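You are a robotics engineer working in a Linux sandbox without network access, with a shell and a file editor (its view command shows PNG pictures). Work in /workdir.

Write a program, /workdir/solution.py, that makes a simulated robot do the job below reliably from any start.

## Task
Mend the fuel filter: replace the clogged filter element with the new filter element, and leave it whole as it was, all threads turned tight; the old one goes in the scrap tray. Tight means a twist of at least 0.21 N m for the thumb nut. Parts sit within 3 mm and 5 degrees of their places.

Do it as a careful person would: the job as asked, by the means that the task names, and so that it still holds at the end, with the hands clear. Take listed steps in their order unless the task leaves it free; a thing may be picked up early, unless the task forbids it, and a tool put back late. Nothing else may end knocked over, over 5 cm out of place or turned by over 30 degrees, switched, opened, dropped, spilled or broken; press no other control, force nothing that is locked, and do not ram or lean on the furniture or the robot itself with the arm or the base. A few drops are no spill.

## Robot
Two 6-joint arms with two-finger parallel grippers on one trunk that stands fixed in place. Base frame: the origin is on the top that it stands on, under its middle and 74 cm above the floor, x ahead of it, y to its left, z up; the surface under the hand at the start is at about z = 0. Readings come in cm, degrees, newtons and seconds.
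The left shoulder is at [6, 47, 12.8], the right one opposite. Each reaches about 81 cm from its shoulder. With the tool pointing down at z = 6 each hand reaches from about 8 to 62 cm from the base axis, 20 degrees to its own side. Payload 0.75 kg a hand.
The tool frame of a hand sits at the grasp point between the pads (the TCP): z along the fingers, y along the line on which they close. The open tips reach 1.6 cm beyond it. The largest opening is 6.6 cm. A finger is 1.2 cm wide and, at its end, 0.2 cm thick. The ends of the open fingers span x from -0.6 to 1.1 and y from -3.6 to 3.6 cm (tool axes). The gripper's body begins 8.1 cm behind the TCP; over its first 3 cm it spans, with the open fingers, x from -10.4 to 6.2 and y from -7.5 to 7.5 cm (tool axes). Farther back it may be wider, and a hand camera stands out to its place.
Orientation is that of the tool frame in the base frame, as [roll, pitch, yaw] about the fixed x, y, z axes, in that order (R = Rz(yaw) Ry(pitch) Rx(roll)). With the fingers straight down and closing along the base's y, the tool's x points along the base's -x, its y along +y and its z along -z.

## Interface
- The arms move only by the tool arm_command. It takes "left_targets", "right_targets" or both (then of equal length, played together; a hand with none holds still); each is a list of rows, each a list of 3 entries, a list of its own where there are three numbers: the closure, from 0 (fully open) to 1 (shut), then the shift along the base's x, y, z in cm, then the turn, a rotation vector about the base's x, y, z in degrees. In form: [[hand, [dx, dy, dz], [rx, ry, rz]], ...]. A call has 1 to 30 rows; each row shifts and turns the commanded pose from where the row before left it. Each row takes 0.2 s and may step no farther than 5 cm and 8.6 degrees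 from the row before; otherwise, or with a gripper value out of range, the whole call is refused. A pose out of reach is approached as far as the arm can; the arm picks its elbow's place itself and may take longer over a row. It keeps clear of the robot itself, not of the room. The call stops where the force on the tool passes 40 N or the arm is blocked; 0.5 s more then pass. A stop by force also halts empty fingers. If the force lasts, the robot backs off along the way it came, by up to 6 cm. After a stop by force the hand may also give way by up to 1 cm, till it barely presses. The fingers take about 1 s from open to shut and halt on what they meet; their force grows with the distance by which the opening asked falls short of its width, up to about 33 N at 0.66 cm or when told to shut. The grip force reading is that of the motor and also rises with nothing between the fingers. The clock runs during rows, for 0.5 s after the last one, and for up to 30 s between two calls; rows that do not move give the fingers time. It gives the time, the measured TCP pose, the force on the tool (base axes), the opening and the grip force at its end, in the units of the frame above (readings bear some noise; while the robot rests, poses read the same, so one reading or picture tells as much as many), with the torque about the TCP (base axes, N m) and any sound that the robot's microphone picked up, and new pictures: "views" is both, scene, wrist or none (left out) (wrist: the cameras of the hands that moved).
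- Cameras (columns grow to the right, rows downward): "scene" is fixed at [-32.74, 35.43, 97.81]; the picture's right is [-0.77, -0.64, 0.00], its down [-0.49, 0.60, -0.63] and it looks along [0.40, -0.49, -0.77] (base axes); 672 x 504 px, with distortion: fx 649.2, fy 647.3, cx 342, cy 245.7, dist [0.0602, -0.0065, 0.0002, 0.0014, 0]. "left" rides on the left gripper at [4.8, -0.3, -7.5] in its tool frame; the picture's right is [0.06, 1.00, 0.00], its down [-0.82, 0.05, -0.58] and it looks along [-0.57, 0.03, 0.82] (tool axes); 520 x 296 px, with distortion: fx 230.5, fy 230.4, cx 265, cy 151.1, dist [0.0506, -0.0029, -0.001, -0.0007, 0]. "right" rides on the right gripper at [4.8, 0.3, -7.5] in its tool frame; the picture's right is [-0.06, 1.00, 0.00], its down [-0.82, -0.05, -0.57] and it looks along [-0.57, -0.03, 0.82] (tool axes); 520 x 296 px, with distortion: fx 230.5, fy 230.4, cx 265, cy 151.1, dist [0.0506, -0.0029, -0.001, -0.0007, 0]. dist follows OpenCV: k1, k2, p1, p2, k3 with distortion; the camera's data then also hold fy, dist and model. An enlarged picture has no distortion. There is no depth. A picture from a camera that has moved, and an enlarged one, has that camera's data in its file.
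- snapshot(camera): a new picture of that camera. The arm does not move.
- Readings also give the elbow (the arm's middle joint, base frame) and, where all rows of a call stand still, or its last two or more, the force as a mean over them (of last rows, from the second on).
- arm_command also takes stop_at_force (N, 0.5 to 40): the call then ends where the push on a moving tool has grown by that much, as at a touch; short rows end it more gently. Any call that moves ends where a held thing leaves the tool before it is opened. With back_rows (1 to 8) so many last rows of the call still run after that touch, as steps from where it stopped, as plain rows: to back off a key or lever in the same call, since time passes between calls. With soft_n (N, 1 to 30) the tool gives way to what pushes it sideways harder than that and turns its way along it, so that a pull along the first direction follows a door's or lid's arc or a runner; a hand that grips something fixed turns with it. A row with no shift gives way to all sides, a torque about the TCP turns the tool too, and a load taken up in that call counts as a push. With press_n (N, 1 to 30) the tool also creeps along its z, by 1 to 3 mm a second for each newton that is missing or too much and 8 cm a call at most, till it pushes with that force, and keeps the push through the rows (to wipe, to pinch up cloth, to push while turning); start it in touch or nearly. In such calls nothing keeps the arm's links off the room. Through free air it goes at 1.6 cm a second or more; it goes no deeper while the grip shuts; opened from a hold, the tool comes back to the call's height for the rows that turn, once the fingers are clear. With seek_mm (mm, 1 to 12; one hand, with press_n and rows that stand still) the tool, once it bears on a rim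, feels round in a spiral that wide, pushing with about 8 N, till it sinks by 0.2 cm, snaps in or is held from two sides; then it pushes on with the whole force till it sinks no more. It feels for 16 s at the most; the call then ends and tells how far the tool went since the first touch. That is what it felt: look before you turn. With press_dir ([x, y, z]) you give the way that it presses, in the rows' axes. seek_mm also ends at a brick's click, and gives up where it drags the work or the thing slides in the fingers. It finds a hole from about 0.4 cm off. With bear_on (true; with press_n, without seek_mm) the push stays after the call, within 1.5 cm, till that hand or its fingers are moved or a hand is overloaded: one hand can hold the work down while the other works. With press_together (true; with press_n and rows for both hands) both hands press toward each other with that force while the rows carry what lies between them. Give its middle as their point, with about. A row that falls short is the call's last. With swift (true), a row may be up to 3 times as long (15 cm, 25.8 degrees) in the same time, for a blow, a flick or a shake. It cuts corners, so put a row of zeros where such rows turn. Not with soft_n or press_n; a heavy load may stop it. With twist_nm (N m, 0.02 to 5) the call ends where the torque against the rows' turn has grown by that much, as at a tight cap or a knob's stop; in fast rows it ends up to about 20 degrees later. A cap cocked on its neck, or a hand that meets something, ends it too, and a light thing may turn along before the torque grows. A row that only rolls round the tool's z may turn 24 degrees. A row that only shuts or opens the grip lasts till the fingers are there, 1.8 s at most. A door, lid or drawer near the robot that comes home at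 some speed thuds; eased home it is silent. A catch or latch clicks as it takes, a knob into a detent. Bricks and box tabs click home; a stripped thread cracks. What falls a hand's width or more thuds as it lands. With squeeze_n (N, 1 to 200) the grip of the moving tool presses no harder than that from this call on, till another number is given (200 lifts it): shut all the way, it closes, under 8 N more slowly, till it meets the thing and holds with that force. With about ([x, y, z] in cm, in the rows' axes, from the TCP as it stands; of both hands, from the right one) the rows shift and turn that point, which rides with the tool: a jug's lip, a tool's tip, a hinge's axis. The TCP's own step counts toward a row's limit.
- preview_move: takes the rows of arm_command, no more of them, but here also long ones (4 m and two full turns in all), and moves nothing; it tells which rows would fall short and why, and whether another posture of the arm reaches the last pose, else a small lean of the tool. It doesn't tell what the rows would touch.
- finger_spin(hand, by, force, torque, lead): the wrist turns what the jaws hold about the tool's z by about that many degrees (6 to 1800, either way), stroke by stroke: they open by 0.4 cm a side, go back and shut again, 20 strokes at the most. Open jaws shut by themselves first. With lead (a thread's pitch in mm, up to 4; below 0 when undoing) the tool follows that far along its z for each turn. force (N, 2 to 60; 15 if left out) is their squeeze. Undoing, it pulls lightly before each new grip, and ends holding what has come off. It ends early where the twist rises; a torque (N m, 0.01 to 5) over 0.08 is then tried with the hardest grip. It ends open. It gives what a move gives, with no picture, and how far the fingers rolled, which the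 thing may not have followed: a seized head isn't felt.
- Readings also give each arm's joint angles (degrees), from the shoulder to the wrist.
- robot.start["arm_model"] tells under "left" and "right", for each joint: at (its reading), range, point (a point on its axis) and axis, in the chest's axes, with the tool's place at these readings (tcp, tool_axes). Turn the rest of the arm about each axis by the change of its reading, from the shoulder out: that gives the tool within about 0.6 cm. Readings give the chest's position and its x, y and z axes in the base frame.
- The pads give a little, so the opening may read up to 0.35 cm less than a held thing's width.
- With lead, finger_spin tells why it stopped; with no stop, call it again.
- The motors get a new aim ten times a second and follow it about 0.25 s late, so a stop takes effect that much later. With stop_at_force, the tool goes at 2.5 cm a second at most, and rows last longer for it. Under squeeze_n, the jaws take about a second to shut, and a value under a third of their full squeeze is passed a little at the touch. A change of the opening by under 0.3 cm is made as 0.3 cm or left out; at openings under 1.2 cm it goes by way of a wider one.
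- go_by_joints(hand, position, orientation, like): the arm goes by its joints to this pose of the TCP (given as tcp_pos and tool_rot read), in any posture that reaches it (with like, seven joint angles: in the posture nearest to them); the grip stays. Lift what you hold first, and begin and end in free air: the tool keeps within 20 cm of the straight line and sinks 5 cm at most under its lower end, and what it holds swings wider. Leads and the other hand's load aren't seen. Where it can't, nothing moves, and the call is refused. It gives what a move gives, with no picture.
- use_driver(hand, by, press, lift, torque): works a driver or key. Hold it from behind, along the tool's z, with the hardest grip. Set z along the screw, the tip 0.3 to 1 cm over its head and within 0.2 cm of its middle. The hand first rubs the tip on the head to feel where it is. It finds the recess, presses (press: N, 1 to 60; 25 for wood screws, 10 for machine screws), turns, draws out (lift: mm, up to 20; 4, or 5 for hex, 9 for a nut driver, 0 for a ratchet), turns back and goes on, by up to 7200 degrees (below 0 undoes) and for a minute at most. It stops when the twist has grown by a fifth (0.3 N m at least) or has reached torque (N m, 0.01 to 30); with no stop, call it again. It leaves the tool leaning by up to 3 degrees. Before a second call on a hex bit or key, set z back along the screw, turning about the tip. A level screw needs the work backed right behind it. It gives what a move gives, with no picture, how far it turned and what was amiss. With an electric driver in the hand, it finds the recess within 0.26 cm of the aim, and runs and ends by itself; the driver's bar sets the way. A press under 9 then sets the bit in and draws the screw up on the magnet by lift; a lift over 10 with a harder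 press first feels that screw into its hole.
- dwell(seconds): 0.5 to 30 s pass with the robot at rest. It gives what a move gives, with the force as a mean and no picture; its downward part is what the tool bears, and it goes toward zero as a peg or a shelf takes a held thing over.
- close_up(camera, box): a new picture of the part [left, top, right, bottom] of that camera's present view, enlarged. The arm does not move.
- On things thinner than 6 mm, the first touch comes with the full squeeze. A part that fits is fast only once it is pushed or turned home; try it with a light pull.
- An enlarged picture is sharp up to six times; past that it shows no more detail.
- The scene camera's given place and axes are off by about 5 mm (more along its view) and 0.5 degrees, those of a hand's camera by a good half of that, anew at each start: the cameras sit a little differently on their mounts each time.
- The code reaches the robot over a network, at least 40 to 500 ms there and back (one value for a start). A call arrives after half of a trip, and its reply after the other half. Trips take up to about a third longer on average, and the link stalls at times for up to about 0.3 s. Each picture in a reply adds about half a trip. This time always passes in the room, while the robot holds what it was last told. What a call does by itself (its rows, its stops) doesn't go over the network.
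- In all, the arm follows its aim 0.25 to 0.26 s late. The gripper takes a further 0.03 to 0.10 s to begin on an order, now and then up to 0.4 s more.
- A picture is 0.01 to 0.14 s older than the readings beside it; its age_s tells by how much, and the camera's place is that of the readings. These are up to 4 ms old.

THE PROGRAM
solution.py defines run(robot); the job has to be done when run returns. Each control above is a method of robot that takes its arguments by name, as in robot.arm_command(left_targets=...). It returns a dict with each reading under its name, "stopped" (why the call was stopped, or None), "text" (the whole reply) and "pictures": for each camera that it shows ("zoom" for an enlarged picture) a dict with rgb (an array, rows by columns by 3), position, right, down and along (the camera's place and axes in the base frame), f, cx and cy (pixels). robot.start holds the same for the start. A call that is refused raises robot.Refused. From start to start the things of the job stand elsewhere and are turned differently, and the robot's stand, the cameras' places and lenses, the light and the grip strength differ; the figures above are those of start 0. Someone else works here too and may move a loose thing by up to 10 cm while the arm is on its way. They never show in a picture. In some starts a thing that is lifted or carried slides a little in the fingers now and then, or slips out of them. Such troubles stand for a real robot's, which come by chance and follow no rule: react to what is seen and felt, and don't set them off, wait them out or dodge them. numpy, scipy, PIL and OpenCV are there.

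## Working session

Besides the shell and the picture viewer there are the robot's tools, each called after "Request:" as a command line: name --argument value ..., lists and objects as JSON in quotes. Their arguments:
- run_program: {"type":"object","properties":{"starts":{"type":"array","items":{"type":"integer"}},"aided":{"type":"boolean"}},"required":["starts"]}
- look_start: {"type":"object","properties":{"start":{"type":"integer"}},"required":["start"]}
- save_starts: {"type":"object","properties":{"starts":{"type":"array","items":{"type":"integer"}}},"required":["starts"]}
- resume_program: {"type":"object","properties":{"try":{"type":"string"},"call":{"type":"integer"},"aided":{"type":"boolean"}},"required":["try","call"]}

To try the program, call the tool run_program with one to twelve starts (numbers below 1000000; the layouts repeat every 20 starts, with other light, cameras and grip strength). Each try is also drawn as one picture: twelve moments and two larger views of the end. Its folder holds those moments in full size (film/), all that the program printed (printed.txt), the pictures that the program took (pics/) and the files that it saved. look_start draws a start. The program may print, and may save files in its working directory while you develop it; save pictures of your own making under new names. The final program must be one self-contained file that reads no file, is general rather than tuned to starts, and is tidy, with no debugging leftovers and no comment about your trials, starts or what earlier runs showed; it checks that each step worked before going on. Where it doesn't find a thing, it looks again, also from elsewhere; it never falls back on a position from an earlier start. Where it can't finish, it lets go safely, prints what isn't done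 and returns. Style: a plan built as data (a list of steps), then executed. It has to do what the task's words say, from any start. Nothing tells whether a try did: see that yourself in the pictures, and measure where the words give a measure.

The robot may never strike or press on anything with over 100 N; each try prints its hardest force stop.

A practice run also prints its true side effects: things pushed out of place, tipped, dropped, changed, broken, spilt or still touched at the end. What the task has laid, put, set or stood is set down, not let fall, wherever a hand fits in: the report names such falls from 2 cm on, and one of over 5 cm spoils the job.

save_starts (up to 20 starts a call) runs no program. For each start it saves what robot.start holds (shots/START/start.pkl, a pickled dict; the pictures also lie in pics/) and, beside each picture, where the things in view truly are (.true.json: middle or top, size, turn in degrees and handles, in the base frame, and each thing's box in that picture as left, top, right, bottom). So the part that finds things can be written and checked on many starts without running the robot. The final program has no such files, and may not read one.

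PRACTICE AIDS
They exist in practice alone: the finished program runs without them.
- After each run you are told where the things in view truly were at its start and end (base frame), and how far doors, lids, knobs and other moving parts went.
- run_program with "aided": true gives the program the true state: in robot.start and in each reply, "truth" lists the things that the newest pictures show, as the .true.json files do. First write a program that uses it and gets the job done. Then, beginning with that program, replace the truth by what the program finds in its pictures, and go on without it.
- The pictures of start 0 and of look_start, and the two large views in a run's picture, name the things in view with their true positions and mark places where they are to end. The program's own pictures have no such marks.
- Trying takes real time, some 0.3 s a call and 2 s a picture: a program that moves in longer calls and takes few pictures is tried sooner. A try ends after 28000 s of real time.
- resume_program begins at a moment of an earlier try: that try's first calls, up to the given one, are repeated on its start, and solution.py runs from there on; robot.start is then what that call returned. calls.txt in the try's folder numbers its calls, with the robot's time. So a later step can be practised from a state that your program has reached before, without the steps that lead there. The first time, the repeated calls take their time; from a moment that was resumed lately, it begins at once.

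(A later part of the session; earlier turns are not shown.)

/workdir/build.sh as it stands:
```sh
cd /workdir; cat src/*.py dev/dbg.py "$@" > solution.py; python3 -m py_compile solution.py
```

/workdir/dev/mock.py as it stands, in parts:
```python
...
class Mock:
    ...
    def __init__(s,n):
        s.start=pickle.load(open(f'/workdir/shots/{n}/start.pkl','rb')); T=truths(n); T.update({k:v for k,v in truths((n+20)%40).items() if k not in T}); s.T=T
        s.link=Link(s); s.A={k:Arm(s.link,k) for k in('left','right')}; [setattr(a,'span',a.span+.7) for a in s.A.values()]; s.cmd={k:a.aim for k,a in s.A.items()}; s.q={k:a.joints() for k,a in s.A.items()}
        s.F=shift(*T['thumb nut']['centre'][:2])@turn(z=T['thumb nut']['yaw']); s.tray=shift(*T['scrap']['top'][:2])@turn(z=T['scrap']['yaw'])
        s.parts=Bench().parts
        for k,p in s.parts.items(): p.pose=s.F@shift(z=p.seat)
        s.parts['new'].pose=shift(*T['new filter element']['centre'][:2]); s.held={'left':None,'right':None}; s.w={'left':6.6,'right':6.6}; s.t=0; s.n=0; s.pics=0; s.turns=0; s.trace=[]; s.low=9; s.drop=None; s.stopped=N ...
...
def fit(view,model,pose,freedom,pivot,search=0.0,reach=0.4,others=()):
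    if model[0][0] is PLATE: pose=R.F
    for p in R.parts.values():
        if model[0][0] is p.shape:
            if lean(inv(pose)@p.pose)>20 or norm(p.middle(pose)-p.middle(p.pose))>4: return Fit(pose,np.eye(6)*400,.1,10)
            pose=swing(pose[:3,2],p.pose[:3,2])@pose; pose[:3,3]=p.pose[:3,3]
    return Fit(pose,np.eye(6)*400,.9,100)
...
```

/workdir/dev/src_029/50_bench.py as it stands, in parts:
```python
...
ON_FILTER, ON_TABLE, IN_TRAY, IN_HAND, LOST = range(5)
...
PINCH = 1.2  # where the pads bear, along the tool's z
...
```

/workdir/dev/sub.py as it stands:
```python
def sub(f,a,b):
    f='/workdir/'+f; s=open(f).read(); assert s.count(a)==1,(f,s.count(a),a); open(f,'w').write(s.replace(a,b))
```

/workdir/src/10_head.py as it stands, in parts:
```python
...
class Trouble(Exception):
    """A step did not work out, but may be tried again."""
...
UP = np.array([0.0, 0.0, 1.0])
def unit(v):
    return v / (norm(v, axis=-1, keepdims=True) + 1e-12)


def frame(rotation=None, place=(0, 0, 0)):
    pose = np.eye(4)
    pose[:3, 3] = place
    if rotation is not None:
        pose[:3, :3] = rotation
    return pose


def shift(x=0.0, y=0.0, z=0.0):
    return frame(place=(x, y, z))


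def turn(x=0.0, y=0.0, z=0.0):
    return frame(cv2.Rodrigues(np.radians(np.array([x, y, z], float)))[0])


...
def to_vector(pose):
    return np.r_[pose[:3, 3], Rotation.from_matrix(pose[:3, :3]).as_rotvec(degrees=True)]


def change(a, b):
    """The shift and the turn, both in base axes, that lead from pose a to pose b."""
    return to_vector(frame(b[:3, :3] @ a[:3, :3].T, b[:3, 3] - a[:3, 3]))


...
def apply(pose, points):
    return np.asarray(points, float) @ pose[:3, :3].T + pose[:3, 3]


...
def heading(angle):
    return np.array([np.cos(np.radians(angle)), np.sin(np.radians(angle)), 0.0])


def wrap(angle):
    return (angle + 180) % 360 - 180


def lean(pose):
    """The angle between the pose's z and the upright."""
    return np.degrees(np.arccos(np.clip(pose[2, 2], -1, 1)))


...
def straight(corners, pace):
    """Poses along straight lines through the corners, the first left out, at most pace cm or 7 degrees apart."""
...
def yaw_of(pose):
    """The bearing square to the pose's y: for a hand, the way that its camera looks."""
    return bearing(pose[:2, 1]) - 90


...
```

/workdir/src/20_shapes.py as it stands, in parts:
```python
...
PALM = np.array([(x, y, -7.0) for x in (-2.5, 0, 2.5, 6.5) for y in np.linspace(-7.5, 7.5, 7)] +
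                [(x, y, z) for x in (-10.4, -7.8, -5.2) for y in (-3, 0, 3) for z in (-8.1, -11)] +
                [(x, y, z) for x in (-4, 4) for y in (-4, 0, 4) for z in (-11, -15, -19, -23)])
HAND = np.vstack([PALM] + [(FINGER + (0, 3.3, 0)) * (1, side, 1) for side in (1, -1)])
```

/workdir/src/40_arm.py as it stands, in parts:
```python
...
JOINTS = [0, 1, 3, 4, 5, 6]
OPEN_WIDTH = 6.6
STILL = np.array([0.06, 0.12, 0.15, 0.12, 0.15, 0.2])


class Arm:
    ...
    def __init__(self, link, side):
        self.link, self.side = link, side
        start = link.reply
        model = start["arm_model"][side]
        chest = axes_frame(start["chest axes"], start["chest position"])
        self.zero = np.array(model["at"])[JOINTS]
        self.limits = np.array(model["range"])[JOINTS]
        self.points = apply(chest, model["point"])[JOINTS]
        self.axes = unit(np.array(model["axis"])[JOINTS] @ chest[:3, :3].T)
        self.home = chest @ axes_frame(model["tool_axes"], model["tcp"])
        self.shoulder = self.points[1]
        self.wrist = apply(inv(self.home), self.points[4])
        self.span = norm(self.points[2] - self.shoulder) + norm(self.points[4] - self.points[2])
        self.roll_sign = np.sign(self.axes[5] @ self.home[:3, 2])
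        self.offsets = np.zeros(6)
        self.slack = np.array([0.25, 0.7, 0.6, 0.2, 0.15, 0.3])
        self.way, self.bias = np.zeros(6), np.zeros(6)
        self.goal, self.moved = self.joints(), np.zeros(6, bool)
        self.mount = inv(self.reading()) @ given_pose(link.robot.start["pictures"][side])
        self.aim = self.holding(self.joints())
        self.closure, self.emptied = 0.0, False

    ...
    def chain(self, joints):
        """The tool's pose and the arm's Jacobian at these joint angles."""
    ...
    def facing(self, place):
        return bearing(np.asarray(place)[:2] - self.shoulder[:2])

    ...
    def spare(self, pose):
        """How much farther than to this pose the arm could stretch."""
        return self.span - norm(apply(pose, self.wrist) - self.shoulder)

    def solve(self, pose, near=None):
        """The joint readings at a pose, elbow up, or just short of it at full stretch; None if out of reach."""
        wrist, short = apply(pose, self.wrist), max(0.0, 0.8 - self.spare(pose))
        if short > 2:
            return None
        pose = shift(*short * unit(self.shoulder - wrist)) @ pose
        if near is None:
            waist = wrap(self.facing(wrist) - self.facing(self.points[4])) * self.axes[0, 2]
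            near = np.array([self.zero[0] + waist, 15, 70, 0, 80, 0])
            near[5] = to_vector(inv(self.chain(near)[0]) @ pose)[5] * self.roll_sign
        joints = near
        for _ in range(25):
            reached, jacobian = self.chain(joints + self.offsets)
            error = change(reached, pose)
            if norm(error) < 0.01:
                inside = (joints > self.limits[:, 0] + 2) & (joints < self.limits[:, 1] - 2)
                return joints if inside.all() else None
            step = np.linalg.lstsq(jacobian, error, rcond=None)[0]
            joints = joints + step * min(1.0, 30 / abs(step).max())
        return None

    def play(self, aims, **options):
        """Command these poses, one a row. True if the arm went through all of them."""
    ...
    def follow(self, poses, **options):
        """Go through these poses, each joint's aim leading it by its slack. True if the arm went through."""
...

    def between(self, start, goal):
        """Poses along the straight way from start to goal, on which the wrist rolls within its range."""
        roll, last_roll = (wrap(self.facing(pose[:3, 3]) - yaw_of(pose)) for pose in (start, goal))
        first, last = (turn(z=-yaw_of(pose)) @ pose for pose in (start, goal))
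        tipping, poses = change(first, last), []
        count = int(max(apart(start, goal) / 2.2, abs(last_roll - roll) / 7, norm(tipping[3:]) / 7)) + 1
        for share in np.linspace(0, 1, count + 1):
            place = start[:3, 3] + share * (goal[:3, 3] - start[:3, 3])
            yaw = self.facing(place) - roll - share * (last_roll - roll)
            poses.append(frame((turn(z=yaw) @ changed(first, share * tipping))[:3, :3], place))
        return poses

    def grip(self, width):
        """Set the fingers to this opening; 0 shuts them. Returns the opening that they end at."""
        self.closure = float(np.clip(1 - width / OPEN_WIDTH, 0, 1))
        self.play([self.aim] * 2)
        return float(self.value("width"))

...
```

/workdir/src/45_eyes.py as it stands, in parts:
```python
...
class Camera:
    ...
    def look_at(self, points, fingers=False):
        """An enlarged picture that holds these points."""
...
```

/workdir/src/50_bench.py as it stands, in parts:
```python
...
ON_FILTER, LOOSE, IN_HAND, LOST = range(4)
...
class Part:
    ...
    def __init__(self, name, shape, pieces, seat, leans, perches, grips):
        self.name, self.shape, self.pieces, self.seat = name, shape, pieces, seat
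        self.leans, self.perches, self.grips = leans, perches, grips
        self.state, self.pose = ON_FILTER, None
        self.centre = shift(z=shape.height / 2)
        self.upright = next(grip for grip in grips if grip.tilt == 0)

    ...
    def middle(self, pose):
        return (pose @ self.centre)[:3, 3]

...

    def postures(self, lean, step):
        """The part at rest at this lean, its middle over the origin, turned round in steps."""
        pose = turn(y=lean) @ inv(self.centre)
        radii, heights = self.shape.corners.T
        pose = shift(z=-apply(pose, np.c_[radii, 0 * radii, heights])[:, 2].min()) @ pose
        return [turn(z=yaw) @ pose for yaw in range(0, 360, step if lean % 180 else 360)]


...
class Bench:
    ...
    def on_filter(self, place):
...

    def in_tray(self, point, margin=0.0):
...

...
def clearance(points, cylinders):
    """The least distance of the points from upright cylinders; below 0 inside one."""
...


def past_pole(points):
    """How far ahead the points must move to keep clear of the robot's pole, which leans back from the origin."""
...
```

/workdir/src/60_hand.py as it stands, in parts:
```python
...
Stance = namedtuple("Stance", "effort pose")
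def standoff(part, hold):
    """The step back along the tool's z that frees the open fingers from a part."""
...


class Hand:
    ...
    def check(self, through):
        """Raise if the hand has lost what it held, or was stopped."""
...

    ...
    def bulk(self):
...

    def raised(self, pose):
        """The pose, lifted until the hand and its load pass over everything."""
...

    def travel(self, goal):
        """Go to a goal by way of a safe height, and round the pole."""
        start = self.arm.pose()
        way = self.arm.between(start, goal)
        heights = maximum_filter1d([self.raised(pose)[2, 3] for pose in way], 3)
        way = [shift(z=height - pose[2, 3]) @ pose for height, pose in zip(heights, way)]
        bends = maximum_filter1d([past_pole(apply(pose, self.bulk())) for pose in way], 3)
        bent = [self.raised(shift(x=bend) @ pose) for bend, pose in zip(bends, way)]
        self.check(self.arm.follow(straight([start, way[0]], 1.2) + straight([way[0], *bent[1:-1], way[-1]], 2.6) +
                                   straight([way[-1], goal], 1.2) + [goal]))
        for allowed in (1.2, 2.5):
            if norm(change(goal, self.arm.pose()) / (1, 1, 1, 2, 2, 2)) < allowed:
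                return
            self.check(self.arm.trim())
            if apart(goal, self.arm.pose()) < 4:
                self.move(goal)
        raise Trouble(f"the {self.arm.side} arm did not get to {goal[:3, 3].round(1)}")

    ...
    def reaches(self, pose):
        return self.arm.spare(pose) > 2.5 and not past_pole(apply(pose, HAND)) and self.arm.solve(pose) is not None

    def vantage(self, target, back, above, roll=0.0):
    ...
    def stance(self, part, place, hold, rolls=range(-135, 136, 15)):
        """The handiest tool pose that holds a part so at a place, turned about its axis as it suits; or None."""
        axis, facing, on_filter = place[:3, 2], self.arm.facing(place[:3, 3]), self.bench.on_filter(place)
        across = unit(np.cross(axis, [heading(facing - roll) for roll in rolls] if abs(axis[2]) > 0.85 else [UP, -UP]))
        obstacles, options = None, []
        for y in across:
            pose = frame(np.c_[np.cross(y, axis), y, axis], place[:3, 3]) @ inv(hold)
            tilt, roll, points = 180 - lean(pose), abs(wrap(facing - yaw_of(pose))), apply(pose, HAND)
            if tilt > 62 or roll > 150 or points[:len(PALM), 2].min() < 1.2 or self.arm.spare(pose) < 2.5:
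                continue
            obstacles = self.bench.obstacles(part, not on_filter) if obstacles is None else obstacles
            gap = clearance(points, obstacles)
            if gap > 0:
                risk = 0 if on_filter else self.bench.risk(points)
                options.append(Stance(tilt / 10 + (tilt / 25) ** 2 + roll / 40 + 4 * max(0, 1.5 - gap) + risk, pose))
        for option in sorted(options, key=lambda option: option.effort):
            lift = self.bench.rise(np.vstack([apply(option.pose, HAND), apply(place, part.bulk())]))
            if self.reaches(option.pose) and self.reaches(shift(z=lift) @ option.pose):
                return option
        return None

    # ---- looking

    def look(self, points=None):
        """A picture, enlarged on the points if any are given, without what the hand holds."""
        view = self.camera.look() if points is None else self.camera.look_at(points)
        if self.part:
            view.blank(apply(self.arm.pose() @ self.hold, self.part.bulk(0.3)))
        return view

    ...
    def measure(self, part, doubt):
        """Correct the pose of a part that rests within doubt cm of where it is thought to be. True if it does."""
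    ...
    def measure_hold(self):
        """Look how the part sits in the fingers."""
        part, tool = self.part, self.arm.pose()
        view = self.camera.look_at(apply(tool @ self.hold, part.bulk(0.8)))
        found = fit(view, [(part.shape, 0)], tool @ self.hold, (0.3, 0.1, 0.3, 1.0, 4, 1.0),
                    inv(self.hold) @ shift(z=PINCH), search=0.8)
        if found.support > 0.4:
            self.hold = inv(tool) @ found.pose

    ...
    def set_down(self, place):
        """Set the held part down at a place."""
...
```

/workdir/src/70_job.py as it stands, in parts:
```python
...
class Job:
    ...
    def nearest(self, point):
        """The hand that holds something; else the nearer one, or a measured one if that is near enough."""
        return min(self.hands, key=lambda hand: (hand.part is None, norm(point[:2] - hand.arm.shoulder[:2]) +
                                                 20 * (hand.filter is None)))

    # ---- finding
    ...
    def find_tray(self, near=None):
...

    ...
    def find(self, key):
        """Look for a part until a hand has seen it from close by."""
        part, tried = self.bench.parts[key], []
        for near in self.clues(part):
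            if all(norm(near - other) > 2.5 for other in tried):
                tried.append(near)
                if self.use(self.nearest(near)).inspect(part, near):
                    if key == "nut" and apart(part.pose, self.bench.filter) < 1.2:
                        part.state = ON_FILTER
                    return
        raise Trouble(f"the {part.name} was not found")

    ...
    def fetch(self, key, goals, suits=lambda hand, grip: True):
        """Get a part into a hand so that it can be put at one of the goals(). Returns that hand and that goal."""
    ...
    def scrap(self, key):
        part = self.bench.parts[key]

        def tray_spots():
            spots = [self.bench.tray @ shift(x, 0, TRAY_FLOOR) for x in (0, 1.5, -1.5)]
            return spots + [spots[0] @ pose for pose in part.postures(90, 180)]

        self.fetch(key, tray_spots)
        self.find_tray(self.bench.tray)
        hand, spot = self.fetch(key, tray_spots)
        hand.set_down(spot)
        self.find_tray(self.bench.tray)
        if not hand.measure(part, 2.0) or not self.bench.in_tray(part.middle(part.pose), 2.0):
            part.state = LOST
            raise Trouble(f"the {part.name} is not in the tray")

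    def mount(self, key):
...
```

```bash
cd /workdir; cat > /tmp/e.py <<'EOF'
exec(open('/workdir/dev/sub.py').read())
f='src/70_job.py'
sub(f,'''        """The hand that holds something; else the nearer one, or a measured one if that is near enough."""
        return min(self.hands, key=lambda hand: (hand.part is None, norm(point[:2] - hand.arm.shoulder[:2]) +
                                                 20 * (hand.filter is None)))
''','''        """The hand that holds something; else a measured one that is near enough; else the nearer one."""
        def rank(hand):
            distance = norm(point[:2] - hand.arm.shoulder[:2])
            return hand.part is None, hand.filter is None or distance > 63, distance

        return min(self.hands, key=rank)
''')
sub(f,'''        self.fetch(key, tray_spots)
        self.find_tray(self.bench.tray)
        hand, spot = self.fetch(key, tray_spots)
        hand.set_down(spot)
        self.find_tray(self.bench.tray)
        if not hand.measure(part, 2.0) or not self.bench.in_tray(part.middle(part.pose), 2.0):
            part.state = LOST
            raise Trouble(f"the {part.name} is not in the tray")
''','''        def scrapped():
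            return part.state == LOOSE and self.bench.in_tray(part.middle(part.pose), 2.0)

        try:
            self.fetch(key, tray_spots)
        except Trouble:
            if scrapped():
                return
            raise
        self.find_tray(self.bench.tray)
        hand, spot = self.fetch(key, tray_spots)
        hand.set_down(spot)
        self.find_tray(self.bench.tray)
        if not hand.measure(part, 2.0):
            self.find(key)
        if not scrapped():
            raise Trouble(f"the {part.name} is not in the tray")
''')
sub(f,'''        part, tried = self.bench.parts[key], []
        for near''','''        part, tried = self.bench.parts[key], []
        part.state = LOST
        for near''')
f='src/60_hand.py'
sub(f,'''        view = self.camera.look_at(apply(tool @ self.hold, part.bulk(0.8)))
        found = fit(view, [(part.shape, 0)], tool @ self.hold, (0.3, 0.1, 0.3, 1.0, 4, 1.0),
                    inv(self.hold) @ shift(z=PINCH), search=0.8)
        if found.support > 0.4:
''','''        view, pads = self.camera.look_at(apply(tool @ self.hold, part.bulk(1.0))), inv(self.hold) @ shift(z=PINCH)
        tries = {swung: fit(view, [(part.shape, 0)], tool @ self.hold @ pads @ turn(y=swung) @ inv(pads),
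                            (0.4, 0.1, 0.4, 1.0, 5, 1.0), pads, search=1.0) for swung in (0, -12, 12)}
        found = tries[max(tries, key=lambda swung: tries[swung].support - 0.1 * bool(swung))]
        if found.support > 0.4:
''')
EOF
python3 /tmp/e.py; for d in nut:0 nut:180 nut:90 cover:90 cover:139.4 cover:180 new:90 old:90; do echo $d; (timeout 250 python3 dev/mock.py $d 0 3 > /tmp/a.txt 2>&1 &  timeout 250 python3 dev/mock.py $d 2 19 > /tmp/b.txt 2>&1; wait); cat /tmp/a.txt /tmp/b.txt | cut -c1-420; done
```

```text
nut:0
0 717s 436 calls 42 pics, leaflet 9.0 pole 0.0 cpu 9 calr DROP(18,-20,0) [set the thumb nut aside: the thumb nut slipped out of the fingers] r0 (0,-21) r0 (26,-20) r20 (15,10) r0 r0 r0
3 714s 436 calls 42 pics, leaflet 9.0 pole 0.0 cpu 9 calr DROP(9,-27,0) [set the thumb nut aside: the thumb nut slipped out of the fingers] r0 (22,-30) r0 (14,-24) r20 (30,8) r0 r0 r0
2 792s 468 calls 49 pics, leaflet 9.0 pole 0.0 cpu 10 call calr DROP(17,-4,0) [set the thumb nut aside: the thumb nut slipped out of the fingers] l0 (15,16) l0 (14,2) l0 (30,28) r20 l0 l0
19 760s 451 calls 49 pics, leaflet 9.0 pole 0.0 cpu 11 call DROP(25,7,0) [set the thumb nut aside: the thumb nut slipped out of the fingers] l0 (22,18) l0 (28,9) calr r10 (10,-18) l0 l0 l0
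nut:180
0 215s 106 calls 18 pics, leaflet 9.0 pole 0.0 cpu 21 calr DROP(18,-20,6) [set the thumb nut aside: the thumb nut slipped out of the fingers] [set the thumb nut aside: the right arm cannot reach [ 22.7 -20.6  26.8]] [set the thumb nut aside: the right arm cannot reach [ 22.7 -20.6  26.8]] [set the thumb nut aside: the right arm cannot reach [ 22.7 -20.6  26.8]] [set the thumb nut aside: the right arm cannot reach [ 2
3 788s 480 calls 48 pics, leaflet 9.0 pole 0.0 cpu 18 calr DROP(9,-27,-150) [set the thumb nut aside: the thumb nut slipped out of the fingers] r-130 (26,-38)L90 r-40 (15,-26) r0 (27,-32) r20 (30,8) r0 r0 r0
2 259s 125 calls 25 pics, leaflet 9.0 pole 0.0 cpu 23 call calr DROP(17,-4,33) [set the thumb nut aside: the thumb nut slipped out of the fingers] [set the thumb nut aside: the right arm cannot reach [14.3 -0.2 11.8]] [set the thumb nut aside: the right arm cannot reach [14.3 -0.2 11.8]] [set the thumb nut aside: the right arm cannot reach [14.3 -0.2 11.8]] [set the thumb nut aside: the right arm cannot reach [14.3 -
19 859s 499 calls 55 pics, leaflet 9.0 pole 0.0 cpu 22 call DROP(25,7,-30) [set the thumb nut aside: the thumb nut slipped out of the fingers] l-130 (22,17)L90 l-40 (28,9) l0 (22,18) calr r10 (10,-18) l0 l0 l0
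nut:90
0 215s 106 calls 18 pics, leaflet 9.0 pole 0.0 cpu 21 calr DROP(18,-20,6) [set the thumb nut aside: the thumb nut slipped out of the fingers] [set the thumb nut aside: the right arm cannot reach [ 23.1 -20.9  26.8]] [set the thumb nut aside: the right arm cannot reach [ 23.1 -20.9  26.8]] [set the thumb nut aside: the right arm cannot reach [ 23.1 -20.9  26.8]] [set the thumb nut aside: the right arm cannot reach [ 2
3 787s 481 calls 48 pics, leaflet 9.0 pole 0.0 cpu 17 calr DROP(9,-27,-150) [set the thumb nut aside: the thumb nut slipped out of the fingers] r-90 (23,-30)L90 r-40 (14,-24) r0 (22,-30) r20 (30,8) r0 r0 r0
2 913s 530 calls 61 pics, leaflet 9.0 pole 0.0 cpu 19 call calr DROP(17,-4,33) [set the thumb nut aside: the thumb nut slipped out of the fingers] l-90 (16,16)L90 l-40 (18,-15) l30 (15,16) l0 (14,2) l0 (30,28) r20 l0 l0
19 363s 188 calls 28 pics, leaflet 9.0 pole 0.0 cpu 16 call DROP(25,7,-30) [set the thumb nut aside: the thumb nut slipped out of the fingers] l-80 (32,14)L90 l-40 (22,20) [set the cover aside: the left arm cannot reach [24.  17.  19.6]] [set the cover aside: the left arm cannot reach [24.  17.  19.6]] [set the cover aside: the left arm cannot reach [24.  17.  19.6]] [set the cover aside: the left arm cannot reach [2
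cover:90
0 258s 133 calls 19 pics, leaflet 9.0 pole 0.0 cpu 17 calr (0,-21) r0 DROP(29,-22,30) [set the cover aside: the cover slipped out of the fingers] [set the cover aside: the right arm cannot reach [ 33.6 -20.8  29.6]] [set the cover aside: the right arm cannot reach [ 33.6 -20.8  29.6]] [set the cover aside: the right arm cannot reach [ 33.6 -20.8  29.6]] [set the cover aside: the right arm cannot reach [ 33.6 -20.8  2
3 726s 446 calls 42 pics, leaflet 9.0 pole 0.0 cpu 11 calr (15,-26) r0 DROP(9,-27,-150) [set the cover aside: the cover slipped out of the fingers] r60 (27,-32) r20 (30,8) r0 r0 r0
2 853s 502 calls 55 pics, leaflet 9.0 pole 0.0 cpu 17 call calr (15,16) l0 DROP(17,-4,33) [set the cover aside: the cover slipped out of the fingers] r140 (9,-18)L90 r60 (14,2) l0 (30,28) r20 l0 l0
19 261s 132 calls 19 pics, leaflet 9.0 pole 0.0 cpu 17 call (26,15) l0 DROP(25,7,-30) [set the cover aside: the cover slipped out of the fingers] [set the cover aside: no hand can move the cover] [set the cover aside: no hand can move the cover] [set the cover aside: no hand can move the cover] [set the cover aside: no hand can move the cover] [set the cover aside: no hand can move the cover] [Not done: set the cover
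cover:139.4
0 335s 175 calls 25 pics, leaflet 2.8 pole 0.0 cpu 21 calr (0,-21) r0 DROP(29,-22,30) [set the cover aside: the cover slipped out of the fingers] r140 (26,-15)L90 [set the cover aside: the right arm cannot reach [25.5 -5.4 19. ]] [set the cover aside: the right arm cannot reach [25.5 -5.4 19. ]] [set the cover aside: the right arm cannot reach [25.5 -5.4 19. ]] [set the cover aside: the right arm cannot reach [25.5 -
3 807s 496 calls 49 pics, leaflet 9.0 pole 0.0 cpu 16 calr (15,-26) r0 DROP(9,-27,-150) [set the cover aside: the cover slipped out of the fingers] r-140 (20,-40)L90 r50 [set the cover aside: the right arm cannot reach [ 27.8 -30.6   8.3]] (27,-32) r20 (30,8) r0 r0 r0
2 853s 502 calls 55 pics, leaflet 9.0 pole 0.0 cpu 16 call calr (15,16) l0 DROP(17,-4,33) [set the cover aside: the cover slipped out of the fingers] r140 (9,-18)L90 r60 (14,2) l0 (30,28) r20 l0 l0
19 828s 496 calls 55 pics, leaflet 9.0 pole 0.0 cpu 18 call (26,15) l0 DROP(25,7,-30) [set the cover aside: the cover slipped out of the fingers] l140 (22,28)L90 l50 (0,18) calr r10 (10,-18) l0 l0 l0
cover:180
0 334s 175 calls 25 pics, leaflet 9.0 pole 7.8 cpu 20 calr (0,-21) r0 DROP(29,-22,30) [set the cover aside: the cover slipped out of the fingers] r-140 (-7,-26)L90 [set the cover aside: the right arm cannot reach [ -6.3 -34.7  13.5]] [set the cover aside: the right arm cannot reach [ -6.3 -34.7  13.5]] [set the cover aside: the right arm cannot reach [ -6.3 -34.7  13.5]] [set the cover aside: the right arm cannot rea
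3 803s 496 calls 48 pics, leaflet 8.9 pole 0.0 cpu 16 calr (15,-26) r0 DROP(9,-27,-150) [set the cover aside: the cover slipped out of the fingers] r140 (20,-40)L90 r50 (28,-30) r20 (30,8) r0 r0 r0
2 858s 505 calls 55 pics, leaflet 9.0 pole 0.0 cpu 17 call calr (15,16) l0 DROP(17,-4,33) [set the cover aside: the cover slipped out of the fingers] r140 (9,-16)L90 r60 (14,-2) l0 (30,28) r20 l0 l0
19 267s 137 calls 19 pics, leaflet 9.0 pole 0.0 cpu 24 call (26,15) l0 DROP(25,7,-30) [set the cover aside: the cover slipped out of the fingers] [set the cover aside: the left arm cannot reach [29.9 11.1 28.5]] [set the cover aside: the left arm cannot reach [29.9 11.1 28.5]] [set the cover aside: the left arm cannot reach [29.9 11.1 28.5]] [set the cover aside: the left arm cannot reach [29.9 11.1 28.5]] [set the c
new:90
0 839s 516 calls 52 pics, leaflet -4.5 pole 0.0 cpu 17 calr (0,-21) r0 (26,-20) r20 (15,10) DROP(29,-22,30) [put the new element in: the new element slipped out of the fingers] r80 (3,-34)L90 r60 (-8,-16) [put the new element in: the right arm cannot reach [-13.  -22.6  21.6]] r0 r0 r0
3 781s 481 calls 48 pics, leaflet 3.1 pole 0.0 cpu 14 calr (15,-26) r0 (27,-32) r20 (30,8) DROP(9,-27,-150) [put the new element in: the new element slipped out of the fingers] r-60 (24,-44) r0 r0 r0
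2 399s 220 calls 34 pics, leaflet 9.0 pole 0.0 cpu 22 call calr (15,16) l0 (14,2) l0 (30,28) DROP(17,-4,33) [put the new element in: the new element slipped out of the fingers] [put the new element in: no hand can move the new element] [put the new element in: no hand can move the new element] [put the new element in: no hand can move the new element] [put the new element in: no hand can move the new element] [put th
19 461s 261 calls 40 pics, leaflet 9.0 pole 0.0 cpu 32 call (26,15) l0 (0,18) calr r10 (10,-18) DROP(25,7,-30) [put the new element in: the new element slipped out of the fingers] l90 (20,28)L90 [put the new element in: the left arm cannot reach [27.5 20.5 26.2]] [put the new element in: the left arm cannot reach [27.5 20.5 26.2]] [put the new element in: the left arm cannot reach [27.5 20.5 26.2]] [put the new eleme
old:90
0 804s 486 calls 48 pics, leaflet -4.5 pole 0.0 cpu 14 calr (0,-21) r0 (26,-20) r20 DROP(29,-22,30) [put the clogged element in the scrap tray: the clogged element slipped out of the fingers] r80 (-5,-14)L90 r-80 (15,15)L90 r0 r0 r0
3 722s 445 calls 42 pics, leaflet 7.8 pole 0.0 cpu 10 calr (15,-26) r0 (27,-32) r20 DROP(9,-27,-150) [put the clogged element in the scrap tray: the clogged element slipped out of the fingers] r-80 (30,10)L90 r0 r0 r0
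2 345s 176 calls 27 pics, leaflet 9.0 pole 0.0 cpu 21 call calr (15,16) l0 (14,2) l0 DROP(17,-4,33) [put the clogged element in the scrap tray: the clogged element slipped out of the fingers] [put the clogged element in the scrap tray: no hand can move the clogged element] [put the clogged element in the scrap tray: no hand can move the clogged element] [put the clogged element in the scrap tray: no hand can move the
19 854s 503 calls 55 pics, leaflet 9.0 pole 0.0 cpu 16 call (26,15) l0 (0,18) calr r10 DROP(25,7,-30) [put the clogged element in the scrap tray: the clogged element slipped out of the fingers] l-80 (26,-12)L90 r90 (10,-20)L90 l0 l0 l0
```

```bash
cd /workdir; grep -n "def nearest" -A8 src/70_job.py | head -12; cat > /tmp/e.py <<'EOF'
exec(open('/workdir/dev/sub.py').read())
f='src/40_arm.py'
s=open('/workdir/'+f).read()
a=s.index('    def between(self'); b=s.index('    def grip(self')
s=s[:a]+'''    def between(self, start, goal):
        """Poses on the way that the joints take from start to goal."""
        first, last = self.solve(start, self.joints()), self.solve(goal)
        if first is None or last is None:
            raise Trouble(f"the {self.side} arm cannot reach {goal[:3, 3].round(1)}")
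        count = int((abs(last - first) / (3, 3, 4, 6, 6, 7)).max()) + 2
        return [self.chain(joints + self.offsets)[0] for joints in np.linspace(first, last, count)]

    def swung(self, pose, ahead, up):
        """The pose, moved about this far ahead and up by waist and shoulder alone."""
        lever = pose[:3, 3] - self.shoulder
        rise = np.cross(heading(self.facing(apply(pose, self.wrist))), UP) * up / max(norm(lever[:2]), 15)
        sweep = -UP * np.sign(lever[1]) * ahead / max(abs(lever[1]), 15)
        return shift(*self.shoulder) @ turn(*np.degrees(sweep)) @ turn(*np.degrees(rise)) @ shift(*-self.shoulder) @ pose

'''+s[b:]
open('/workdir/'+f,'w').write(s)
sub(f,'''        if near is None:
            waist = wrap(self.facing(wrist) - self.facing(self.points[4])) * self.axes[0, 2]
            near = np.array([self.zero[0] + waist, 15, 70, 0, 80, 0])
            near[5] = to_vector(inv(self.chain(near)[0]) @ pose)[5] * self.roll_sign
        joints = near
        for _ in range(25):
            reached, jacobian = self.chain(joints + self.offsets)
            error = change(reached, pose)
            if norm(error) < 0.01:
                inside = (joints > self.limits[:, 0] + 2) & (joints < self.limits[:, 1] - 2)
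                return joints if inside.all() else None
''','''        joints = near
        if near is None:
            waist = wrap(self.facing(wrist) - self.facing(self.points[4])) * self.axes[0, 2]
            joints = np.array([self.zero[0] + waist, 15, 70, 0, 80, 0])
            joints[5] = to_vector(inv(self.chain(joints)[0]) @ pose)[5] * self.roll_sign
        for _ in range(25):
            reached, jacobian = self.chain(joints + self.offsets)
            error = change(reached, pose)
            if norm(error) < 0.01:
                joints = wrap(joints) if near is None else joints
                return joints if self.leeway(joints) > 2 else None
''')
sub(f,'''    def solve(self, pose, near=None):''','''    def leeway(self, joints):
        """How far the joints are from their limits."""
        return min((joints - self.limits[:, 0]).min(), (self.limits[:, 1] - joints).min())

    def solve(self, pose, near=None):''')
sub(f,'''        self.limits = np.array(model["range"])[JOINTS]
''','''        self.limits = np.array(model["range"])[JOINTS]
        self.limits[4, 0] = LEAST_BEND
''')
sub(f,'''OPEN_WIDTH = 6.6
''','''OPEN_WIDTH = 6.6
LEAST_BEND = 10.0  # the wrist is kept from lining up with the forearm
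''')
f='src/60_hand.py'
sub(f,'''        way = self.arm.between(start, goal)
        heights = maximum_filter1d([self.raised(pose)[2, 3] for pose in way], 3)
        way = [shift(z=height - pose[2, 3]) @ pose for height, pose in zip(heights, way)]
        bends = maximum_filter1d([past_pole(apply(pose, self.bulk())) for pose in way], 3)
        bent = [self.raised(shift(x=bend) @ pose) for bend, pose in zip(bends, way)]
        self.check(self.arm.follow(straight([start, way[0]], 1.2) + straight([way[0], *bent[1:-1], way[-1]], 2.6) +
                                   straight([way[-1], goal], 1.2) + [goal]))
''','''        first, last = (pose if self.arm.solve(self.raised(pose)) is None else self.raised(pose)
                       for pose in (start, goal))
        way = self.arm.between(first, last)
        for _ in range(2):
            needs = [(past_pole(points), self.bench.rise(points)) for points in (apply(p, self.bulk()) for p in way)]
            way = [self.arm.swung(pose, *need) for pose, need in zip(way, maximum_filter1d(needs, 3, axis=0))]
        self.check(self.arm.follow(straight([start, first], 1.2) + straight([first, *way[1:-1], last], 2.6) +
                                   straight([last, goal], 1.2) + [goal]))
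''')
sub(f,'''        return self.arm.spare(pose) > 2.5 and not past_pole(apply(pose, HAND)) and self.arm.solve(pose) is not None
''','''        joints = None if self.arm.spare(pose) < 2.5 or past_pole(apply(pose, HAND)) else self.arm.solve(pose)
        return joints is not None and self.arm.leeway(joints) > 8
''')
s=open('/workdir/'+f).read()
a=s.index('        axis, facing, on_filter = place'); b=s.index('    # ---- looking')
s=s[:a]+'''        facing, on_filter = self.arm.facing(place[:3, 3]), self.bench.on_filter(place)
        obstacles, options = None, []
        for pose in part.alike(place, [facing - roll for roll in rolls]) @ inv(hold):
            tilt, roll, points = 180 - lean(pose), abs(wrap(facing - yaw_of(pose))), apply(pose, HAND)
            if tilt > 62 or points[:len(PALM), 2].min() < 1.2 or self.arm.spare(pose) < 2.5:
                continue
            obstacles = self.bench.obstacles(part, not on_filter) if obstacles is None else obstacles
            gap = clearance(points, obstacles)
            if gap > -0.5:
                risk = 4 * max(0, 1.5 - gap) + 40 * max(0, -gap) + (0 if on_filter else self.bench.risk(points))
                options.append(Stance(tilt / 10 + (tilt / 25) ** 2 + roll / 40 + risk, pose))
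        for effort, pose in sorted(options, key=lambda option: option.effort):
            lift = self.bench.rise(np.vstack([apply(pose, HAND), apply(place, part.bulk())]))
            if all(self.reaches(p) for p in (pose, shift(z=lift) @ pose, pose @ standoff(part, hold) @ shift(z=-2))):
                return Stance(effort, pose)
        return None

'''+s[b:]
open('/workdir/'+f,'w').write(s)
f='src/50_bench.py'
sub(f,'''    def postures(self, lean, step):''','''    def alike(self, pose, yaws):
        """Poses in which the part lies the same: turned about its axis to these yaws, or end for end if that is so."""
        axes = [pose[:3, 2], -pose[:3, 2]] if self.reversible else [pose[:3, 2]]
        ways = [heading(yaw) for yaw in yaws] if abs(pose[2, 2]) > 0.85 else [UP, -UP]
        return np.array([frame(np.c_[np.cross(y, z), y, z], self.middle(pose)) @ inv(self.centre)
                         for z in axes for y in unit(np.cross(z, ways))])

    def postures(self, lean, step):''')
sub(f,'''        self.state, self.pose = ON_FILTER, None
''','''        self.state, self.pose, self.reversible = ON_FILTER, None, 180 not in leans
''')
EOF
python3 /tmp/e.py
cat > dev/mk.sh <<'EOF'
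#!/bin/bash
# mk.sh "drops" "startsA" "startsB"
cd /workdir
for d in $1; do [ $d = - ] && d=; echo "== $d"; (timeout 280 python3 dev/mock.py $d $2 > /tmp/a.txt 2>&1 &  timeout 280 python3 dev/mock.py $d $3 > /tmp/b.txt 2>&1; wait); cat /tmp/a.txt /tmp/b.txt | sed -E 's/\[[^]:]*: the [a-z ]* slipped out of the fingers\] //; s/ [0-9]+ calls [0-9]+ pics,//; s/\[(set|put) the [^:]*: /[/g' | cut -c1-${4:-250}; done
EOF
chmod +x dev/mk.sh; dev/mk.sh "- nut:180 nut:90 cover:90 cover:180 new:90" "0 3" "2 19"
```

```text
25:    def nearest(self, point):
26-        """The hand that holds something; else a measured one that is near enough; else the nearer one."""
27-        def rank(hand):
28-            distance = norm(point[:2] - hand.arm.shoulder[:2])
29-            return hand.part is None, hand.filter is None or distance > 63, distance
30-
31-        return min(self.hands, key=rank)
32-
33-    # ---- finding
== 
0 688s leaflet 9.0 pole 0.0 cpu 9 calr (0,-21) r0 (26,-20) r20 (15,10) r0 r0 r0
3 675s leaflet 9.0 pole 0.0 cpu 9 calr (15,-26) r0 (27,-32) r20 (30,8) r0 r0 r0
2 741s leaflet 9.0 pole 0.0 cpu 10 call calr (15,16) l0 (14,2) l0 (30,28) r20 l0 l0
19 734s leaflet 9.0 pole 0.0 cpu 11 call (26,15) l0 (0,18) calr r10 (10,-18) l0 l0 l0
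== nut:180
0 825s leaflet 1.3 pole 0.0 cpu 20 calr DROP(18,-20,6) r140 (27,-26)L90 r50 (0,-21) r0 (26,-20) r20 (15,10) r0 r0 r0
3 813s leaflet 9.0 pole 0.0 cpu 20 calr DROP(9,-27,-150) r-130 (26,-38)L90 r-40 (15,-26) r0 (27,-32) r20 (30,8) r0 r0 r0
2 884s leaflet 9.0 pole 0.0 cpu 22 call calr DROP(17,-4,33) r140 (18,-16)L90 l50 (15,16) l0 (14,2) l0 (30,28) r20 l0 l0
19 854s leaflet 9.0 pole 0.0 cpu 24 call DROP(25,7,-30) l140 (22,19)L90 l50 (28,9) l0 (22,18) calr r10 (10,-18) l0 l0 l0
== nut:90
Traceback (most recent call last):
  File "<string>", line 691, in play
  File "<string>", line 696, in send
  File "<string>", line 777, in call
  File "/workdir/dev/mock.py", line 26, in arm_command
    s.cmd[k]=changed(s.cmd[k],np.r_[d,r]); q=a.solve(s.cmd[k],s.q[k]); assert q is not None,('unreach',s.cmd[k][:3,3],s.q[k])
                                                                              ^^^^^^^^^^^^^
AssertionError: ('unreach', array([ 23.07, -19.57,  28.67]), array([ 44.21,   8.61,  77.34,  27.3 , 122.01,  41.11]))
0 216s leaflet 9.0 pole 0.0 cpu 6 calr DROP(18,-20,6) [the thumb nut slipped out of the fingers]
3 800s leaflet 9.0 pole 0.0 cpu 19 calr DROP(9,-27,-150) r-90 (23,-30)L90 r-40 (14,-24) r0 (22,-30) r20 (30,8) r0 r0 r0
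2 880s leaflet 9.0 pole 0.0 cpu 21 call calr DROP(17,-4,33) l-90 (16,16)L90 l50 (14,2) l0 (15,16) l0 (30,28) r20 l0 l0
19 867s leaflet 9.0 pole 0.0 cpu 24 call DROP(25,7,-30) l-80 (22,17)L90 l-40 (28,9) l0 (22,18) calr r10 (10,-18) l0 l0 l0
== cover:90
0 830s leaflet 9.0 pole 0.0 cpu 18 calr (0,-21) r0 DROP(29,-22,30) r140 (-5,-28)L90 r60 (26,-20) r20 (15,10) r0 r0 r0
3 742s leaflet 9.0 pole 0.0 cpu 14 calr (15,-26) r0 DROP(9,-27,-150) r60 (27,-32) r20 (30,8) r0 r0 r0
2 889s leaflet 9.0 pole 0.0 cpu 19 call calr (15,16) l0 DROP(17,-4,33) r140 (9,-18)L90 r60 (14,2) l0 (30,28) r20 l0 l0
19 271s leaflet 9.0 pole 0.0 cpu 22 call (26,15) l0 DROP(25,7,-30) [no hand can move the cover] [no hand can move the cover] [no hand can move the cover] [no hand can move the cover] [no hand can move the cover] [Not done: set the cover aside; put th
== cover:180
0 833s leaflet 9.0 pole 0.0 cpu 18 calr (0,-21) r0 DROP(29,-22,30) r-140 (21,-29)L90 r50 (26,-18) r20 (15,10) r0 r0 r0
3 819s leaflet 8.8 pole 0.0 cpu 18 calr (15,-26) r0 DROP(9,-27,-150) r140 (20,-40)L90 r50 (28,-30) r20 (30,8) r0 r0 r0
2 892s leaflet 9.0 pole 0.0 cpu 20 call calr (15,16) l0 DROP(17,-4,33) r140 (9,-16)L90 r60 (14,-2) l0 (30,28) r20 l0 l0
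19 865s leaflet 9.0 pole 0.0 cpu 22 call (26,15) l0 DROP(25,7,-30) l140 (22,28)L90 l50 (0,18) calr r10 (10,-18) l0 l0 l0
== new:90
0 869s leaflet -4.5 pole 1.0 cpu 21 calr (0,-21) r0 (26,-20) r20 (15,10) DROP(29,-22,30) r80 (3,-26)L90 r60 (-8,-16) r0 r0 r0
3 490s leaflet 9.0 pole 0.0 cpu 31 calr (15,-26) r0 (27,-32) r20 (30,8) DROP(9,-27,-150) [the new element is not where it was] [the new element is not where it was] [the new element is not where it was] [the new element is not where it was] [the new 
2 532s leaflet 9.0 pole 0.0 cpu 33 call calr (15,16) l0 (14,2) l0 (30,28) DROP(17,-4,33) [the new element is not where it was] [the new element is not where it was] [the new element is not where it was] [the new element is not where it was] [the new 
19 625s leaflet 9.0 pole 0.0 cpu 43 call (26,15) l0 (0,18) calr r10 (10,-18) DROP(25,7,-30) l90 (22,21)L90 [the new element is not where it was] [the new element is not where it was] [the new element is not where it was] [the new element is not where
```

```bash
cd /workdir; cat > /tmp/e.py <<'EOF'
exec(open('/workdir/dev/sub.py').read())
f='dev/mock.py'
sub(f,'''            if lean(inv(pose)@p.pose)>20 or''','''            if p.reversible and lean(inv(pose)@p.pose)>90: p.pose=p.pose@p.centre@turn(y=180)@inv(p.centre)
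            if lean(inv(pose)@p.pose)>20 or''')
sub(f,'''[setattr(a,'span',a.span+.7) for a in s.A.values()];''','''[(setattr(a,'span',a.span+.7),setattr(a,'limits',a.limits+(-3,3))) for a in s.A.values()];''')
EOF
python3 /tmp/e.py; dev/mk.sh "new:90 old:90" "0 3" "2 19"; ./build.sh
```

```text
== new:90
0 869s leaflet -4.5 pole 1.0 cpu 21 calr (0,-21) r0 (26,-20) r20 (15,10) DROP(29,-22,30) r80 (3,-26)L90 r60 (-8,-16) r0 r0 r0
3 796s leaflet 5.3 pole 0.0 cpu 16 calr (15,-26) r0 (27,-32) r20 (30,8) DROP(9,-27,-150) r-50 (24,-44) r0 r0 r0
2 858s leaflet 9.0 pole 0.0 cpu 17 call calr (15,16) l0 (14,2) l0 (30,28) DROP(17,-4,33) r-50 (9,-15) r20 l0 l0
19 911s leaflet 9.0 pole 0.0 cpu 25 call (26,15) l0 (0,18) calr r10 (10,-18) DROP(25,7,-30) l90 (22,21)L90 l-40 (6,30) l0 l0 l0
== old:90
0 821s leaflet -4.5 pole 0.0 cpu 18 calr (0,-21) r0 (26,-20) r20 DROP(29,-22,30) r80 (-10,-26)L90 r-80 (15,15)L90 r0 r0 r0
3 734s leaflet 7.8 pole 0.0 cpu 12 calr (15,-26) r0 (27,-32) r20 DROP(9,-27,-150) r-80 (30,10)L90 r0 r0 r0
2 889s leaflet 9.0 pole 0.0 cpu 23 call calr (15,16) l0 (14,2) l0 DROP(17,-4,33) r-60 (18,-14)L90 l-60 (30,22)L90 r20 l0 l0
19 880s leaflet 9.0 pole 0.0 cpu 21 call (26,15) l0 (0,18) calr r10 DROP(25,7,-30) l-80 (26,-3)L90 r90 (10,-12)L90 l0 l0 l0
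```

Request:
run_program --starts '[44,48]' --aided true

```text
start 44: the program ran to its end; ended at 493 s after 225 calls; force stops 0; side effects: none; picture: runs/032_start44/film.png
truly, at the start (base frame, cm): new filter element middle [19.2, -10.4, 4.1], turned -13.0 degrees; filter cover middle [27.0, 5.0, 9.7], turned -90.0 degrees; thumb nut middle [27.0, 5.0, 13.5], turned -90.0 degrees; scrap top [30.0, 26.0, 0.4], turned -90.0 degrees; scrap tray middle [30.0, 26.0, 1.8], turned -90.0 degrees; valve pack middle [29.4, 41.0, 1.1], turned 180.0 degrees; duct tape middle [59.0, -50.0, 2.4], turned -30.0 degrees; leaflet middle [50.0, -3.0, 13.3], turned -92.0 degrees
truly, at the end (base frame, cm): new filter element middle [19.2, -10.4, 4.1], turned -13.0 degrees; filter cover middle [15.1, 15.5, 2.9], turned -100.0 degrees; thumb nut middle [13.9, 4.9, 0.9], turned -99.0 degrees; clogged filter element middle [27.0, 5.0, 5.9], turned -87.0 degrees; scrap top [30.0, 26.0, 0.4], turned -90.0 degrees; valve pack middle [29.4, 41.0, 1.1], turned 180.0 degrees; scrap tray middle [30.0, 26.0, 1.8], turned -90.0 degrees; duct tape middle [59.0, -50.0, 2.4], turned -30.0 degrees
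put the clogged element in the scrap tray: the clogged element slipped out of the fingers
put the clogged element in the scrap tray: the clogged element is not where it was
put the clogged element in the scrap tray: the clogged element is not where it was
put the clogged element in the scrap tray: the clogged element is not where it was
put the clogged element in the scrap tray: the clogged element is not where it was
put the clogged element in the scrap tray: the clogged element is not where it was
Not done: put the clogged element in the scrap tray; put the new element in; put the cover on; start the thumb nut on its thread; turn the thumb nut tight

start 48: the program ran to its end; ended at 480 s after 223 calls; force stops 0; side effects: none; picture: runs/032_start48/film.png
truly, at the start (base frame, cm): new filter element middle [21.5, -24.3, 4.1], turned 32.0 degrees; filter cover middle [12.0, -10.0, 9.7], turned -90.0 degrees; thumb nut middle [12.0, -10.0, 13.5], turned -90.0 degrees; scrap top [15.0, 11.0, 0.4], turned -90.0 degrees; leaflet middle [40.4, -16.1, 13.3], turned -90.0 degrees; duct tape middle [44.0, -65.0, 2.4], turned -30.0 degrees; valve pack middle [14.4, 26.0, 1.1], turned 180.0 degrees
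truly, at the end (base frame, cm): new filter element middle [21.5, -24.3, 4.1], turned 32.0 degrees; filter cover middle [9.7, -25.7, 2.9], turned -89.0 degrees; thumb nut middle [-1.0, -18.0, 0.9], turned -58.0 degrees; clogged filter element middle [12.0, -10.0, 5.9], turned -86.0 degrees; scrap top [15.0, 11.0, 0.4], turned -90.0 degrees; duct tape middle [44.0, -65.0, 2.4], turned -30.0 degrees; valve pack middle [14.4, 26.0, 1.1], turned 180.0 degrees; leaflet middle [40.4, -16.1, 13.3], turned -90.0 degrees
put the clogged element in the scrap tray: the clogged element slipped out of the fingers
put the clogged element in the scrap tray: the clogged element is not where it was
put the clogged element in the scrap tray: the clogged element is not where it was
put the clogged element in the scrap tray: the clogged element is not where it was
put the clogged element in the scrap tray: the clogged element is not where it was
put the clogged element in the scrap tray: the clogged element is not where it was
Not done: put the clogged element in the scrap tray; put the new element in; put the cover on; start the thumb nut on its thread; turn the thumb nut tight
```

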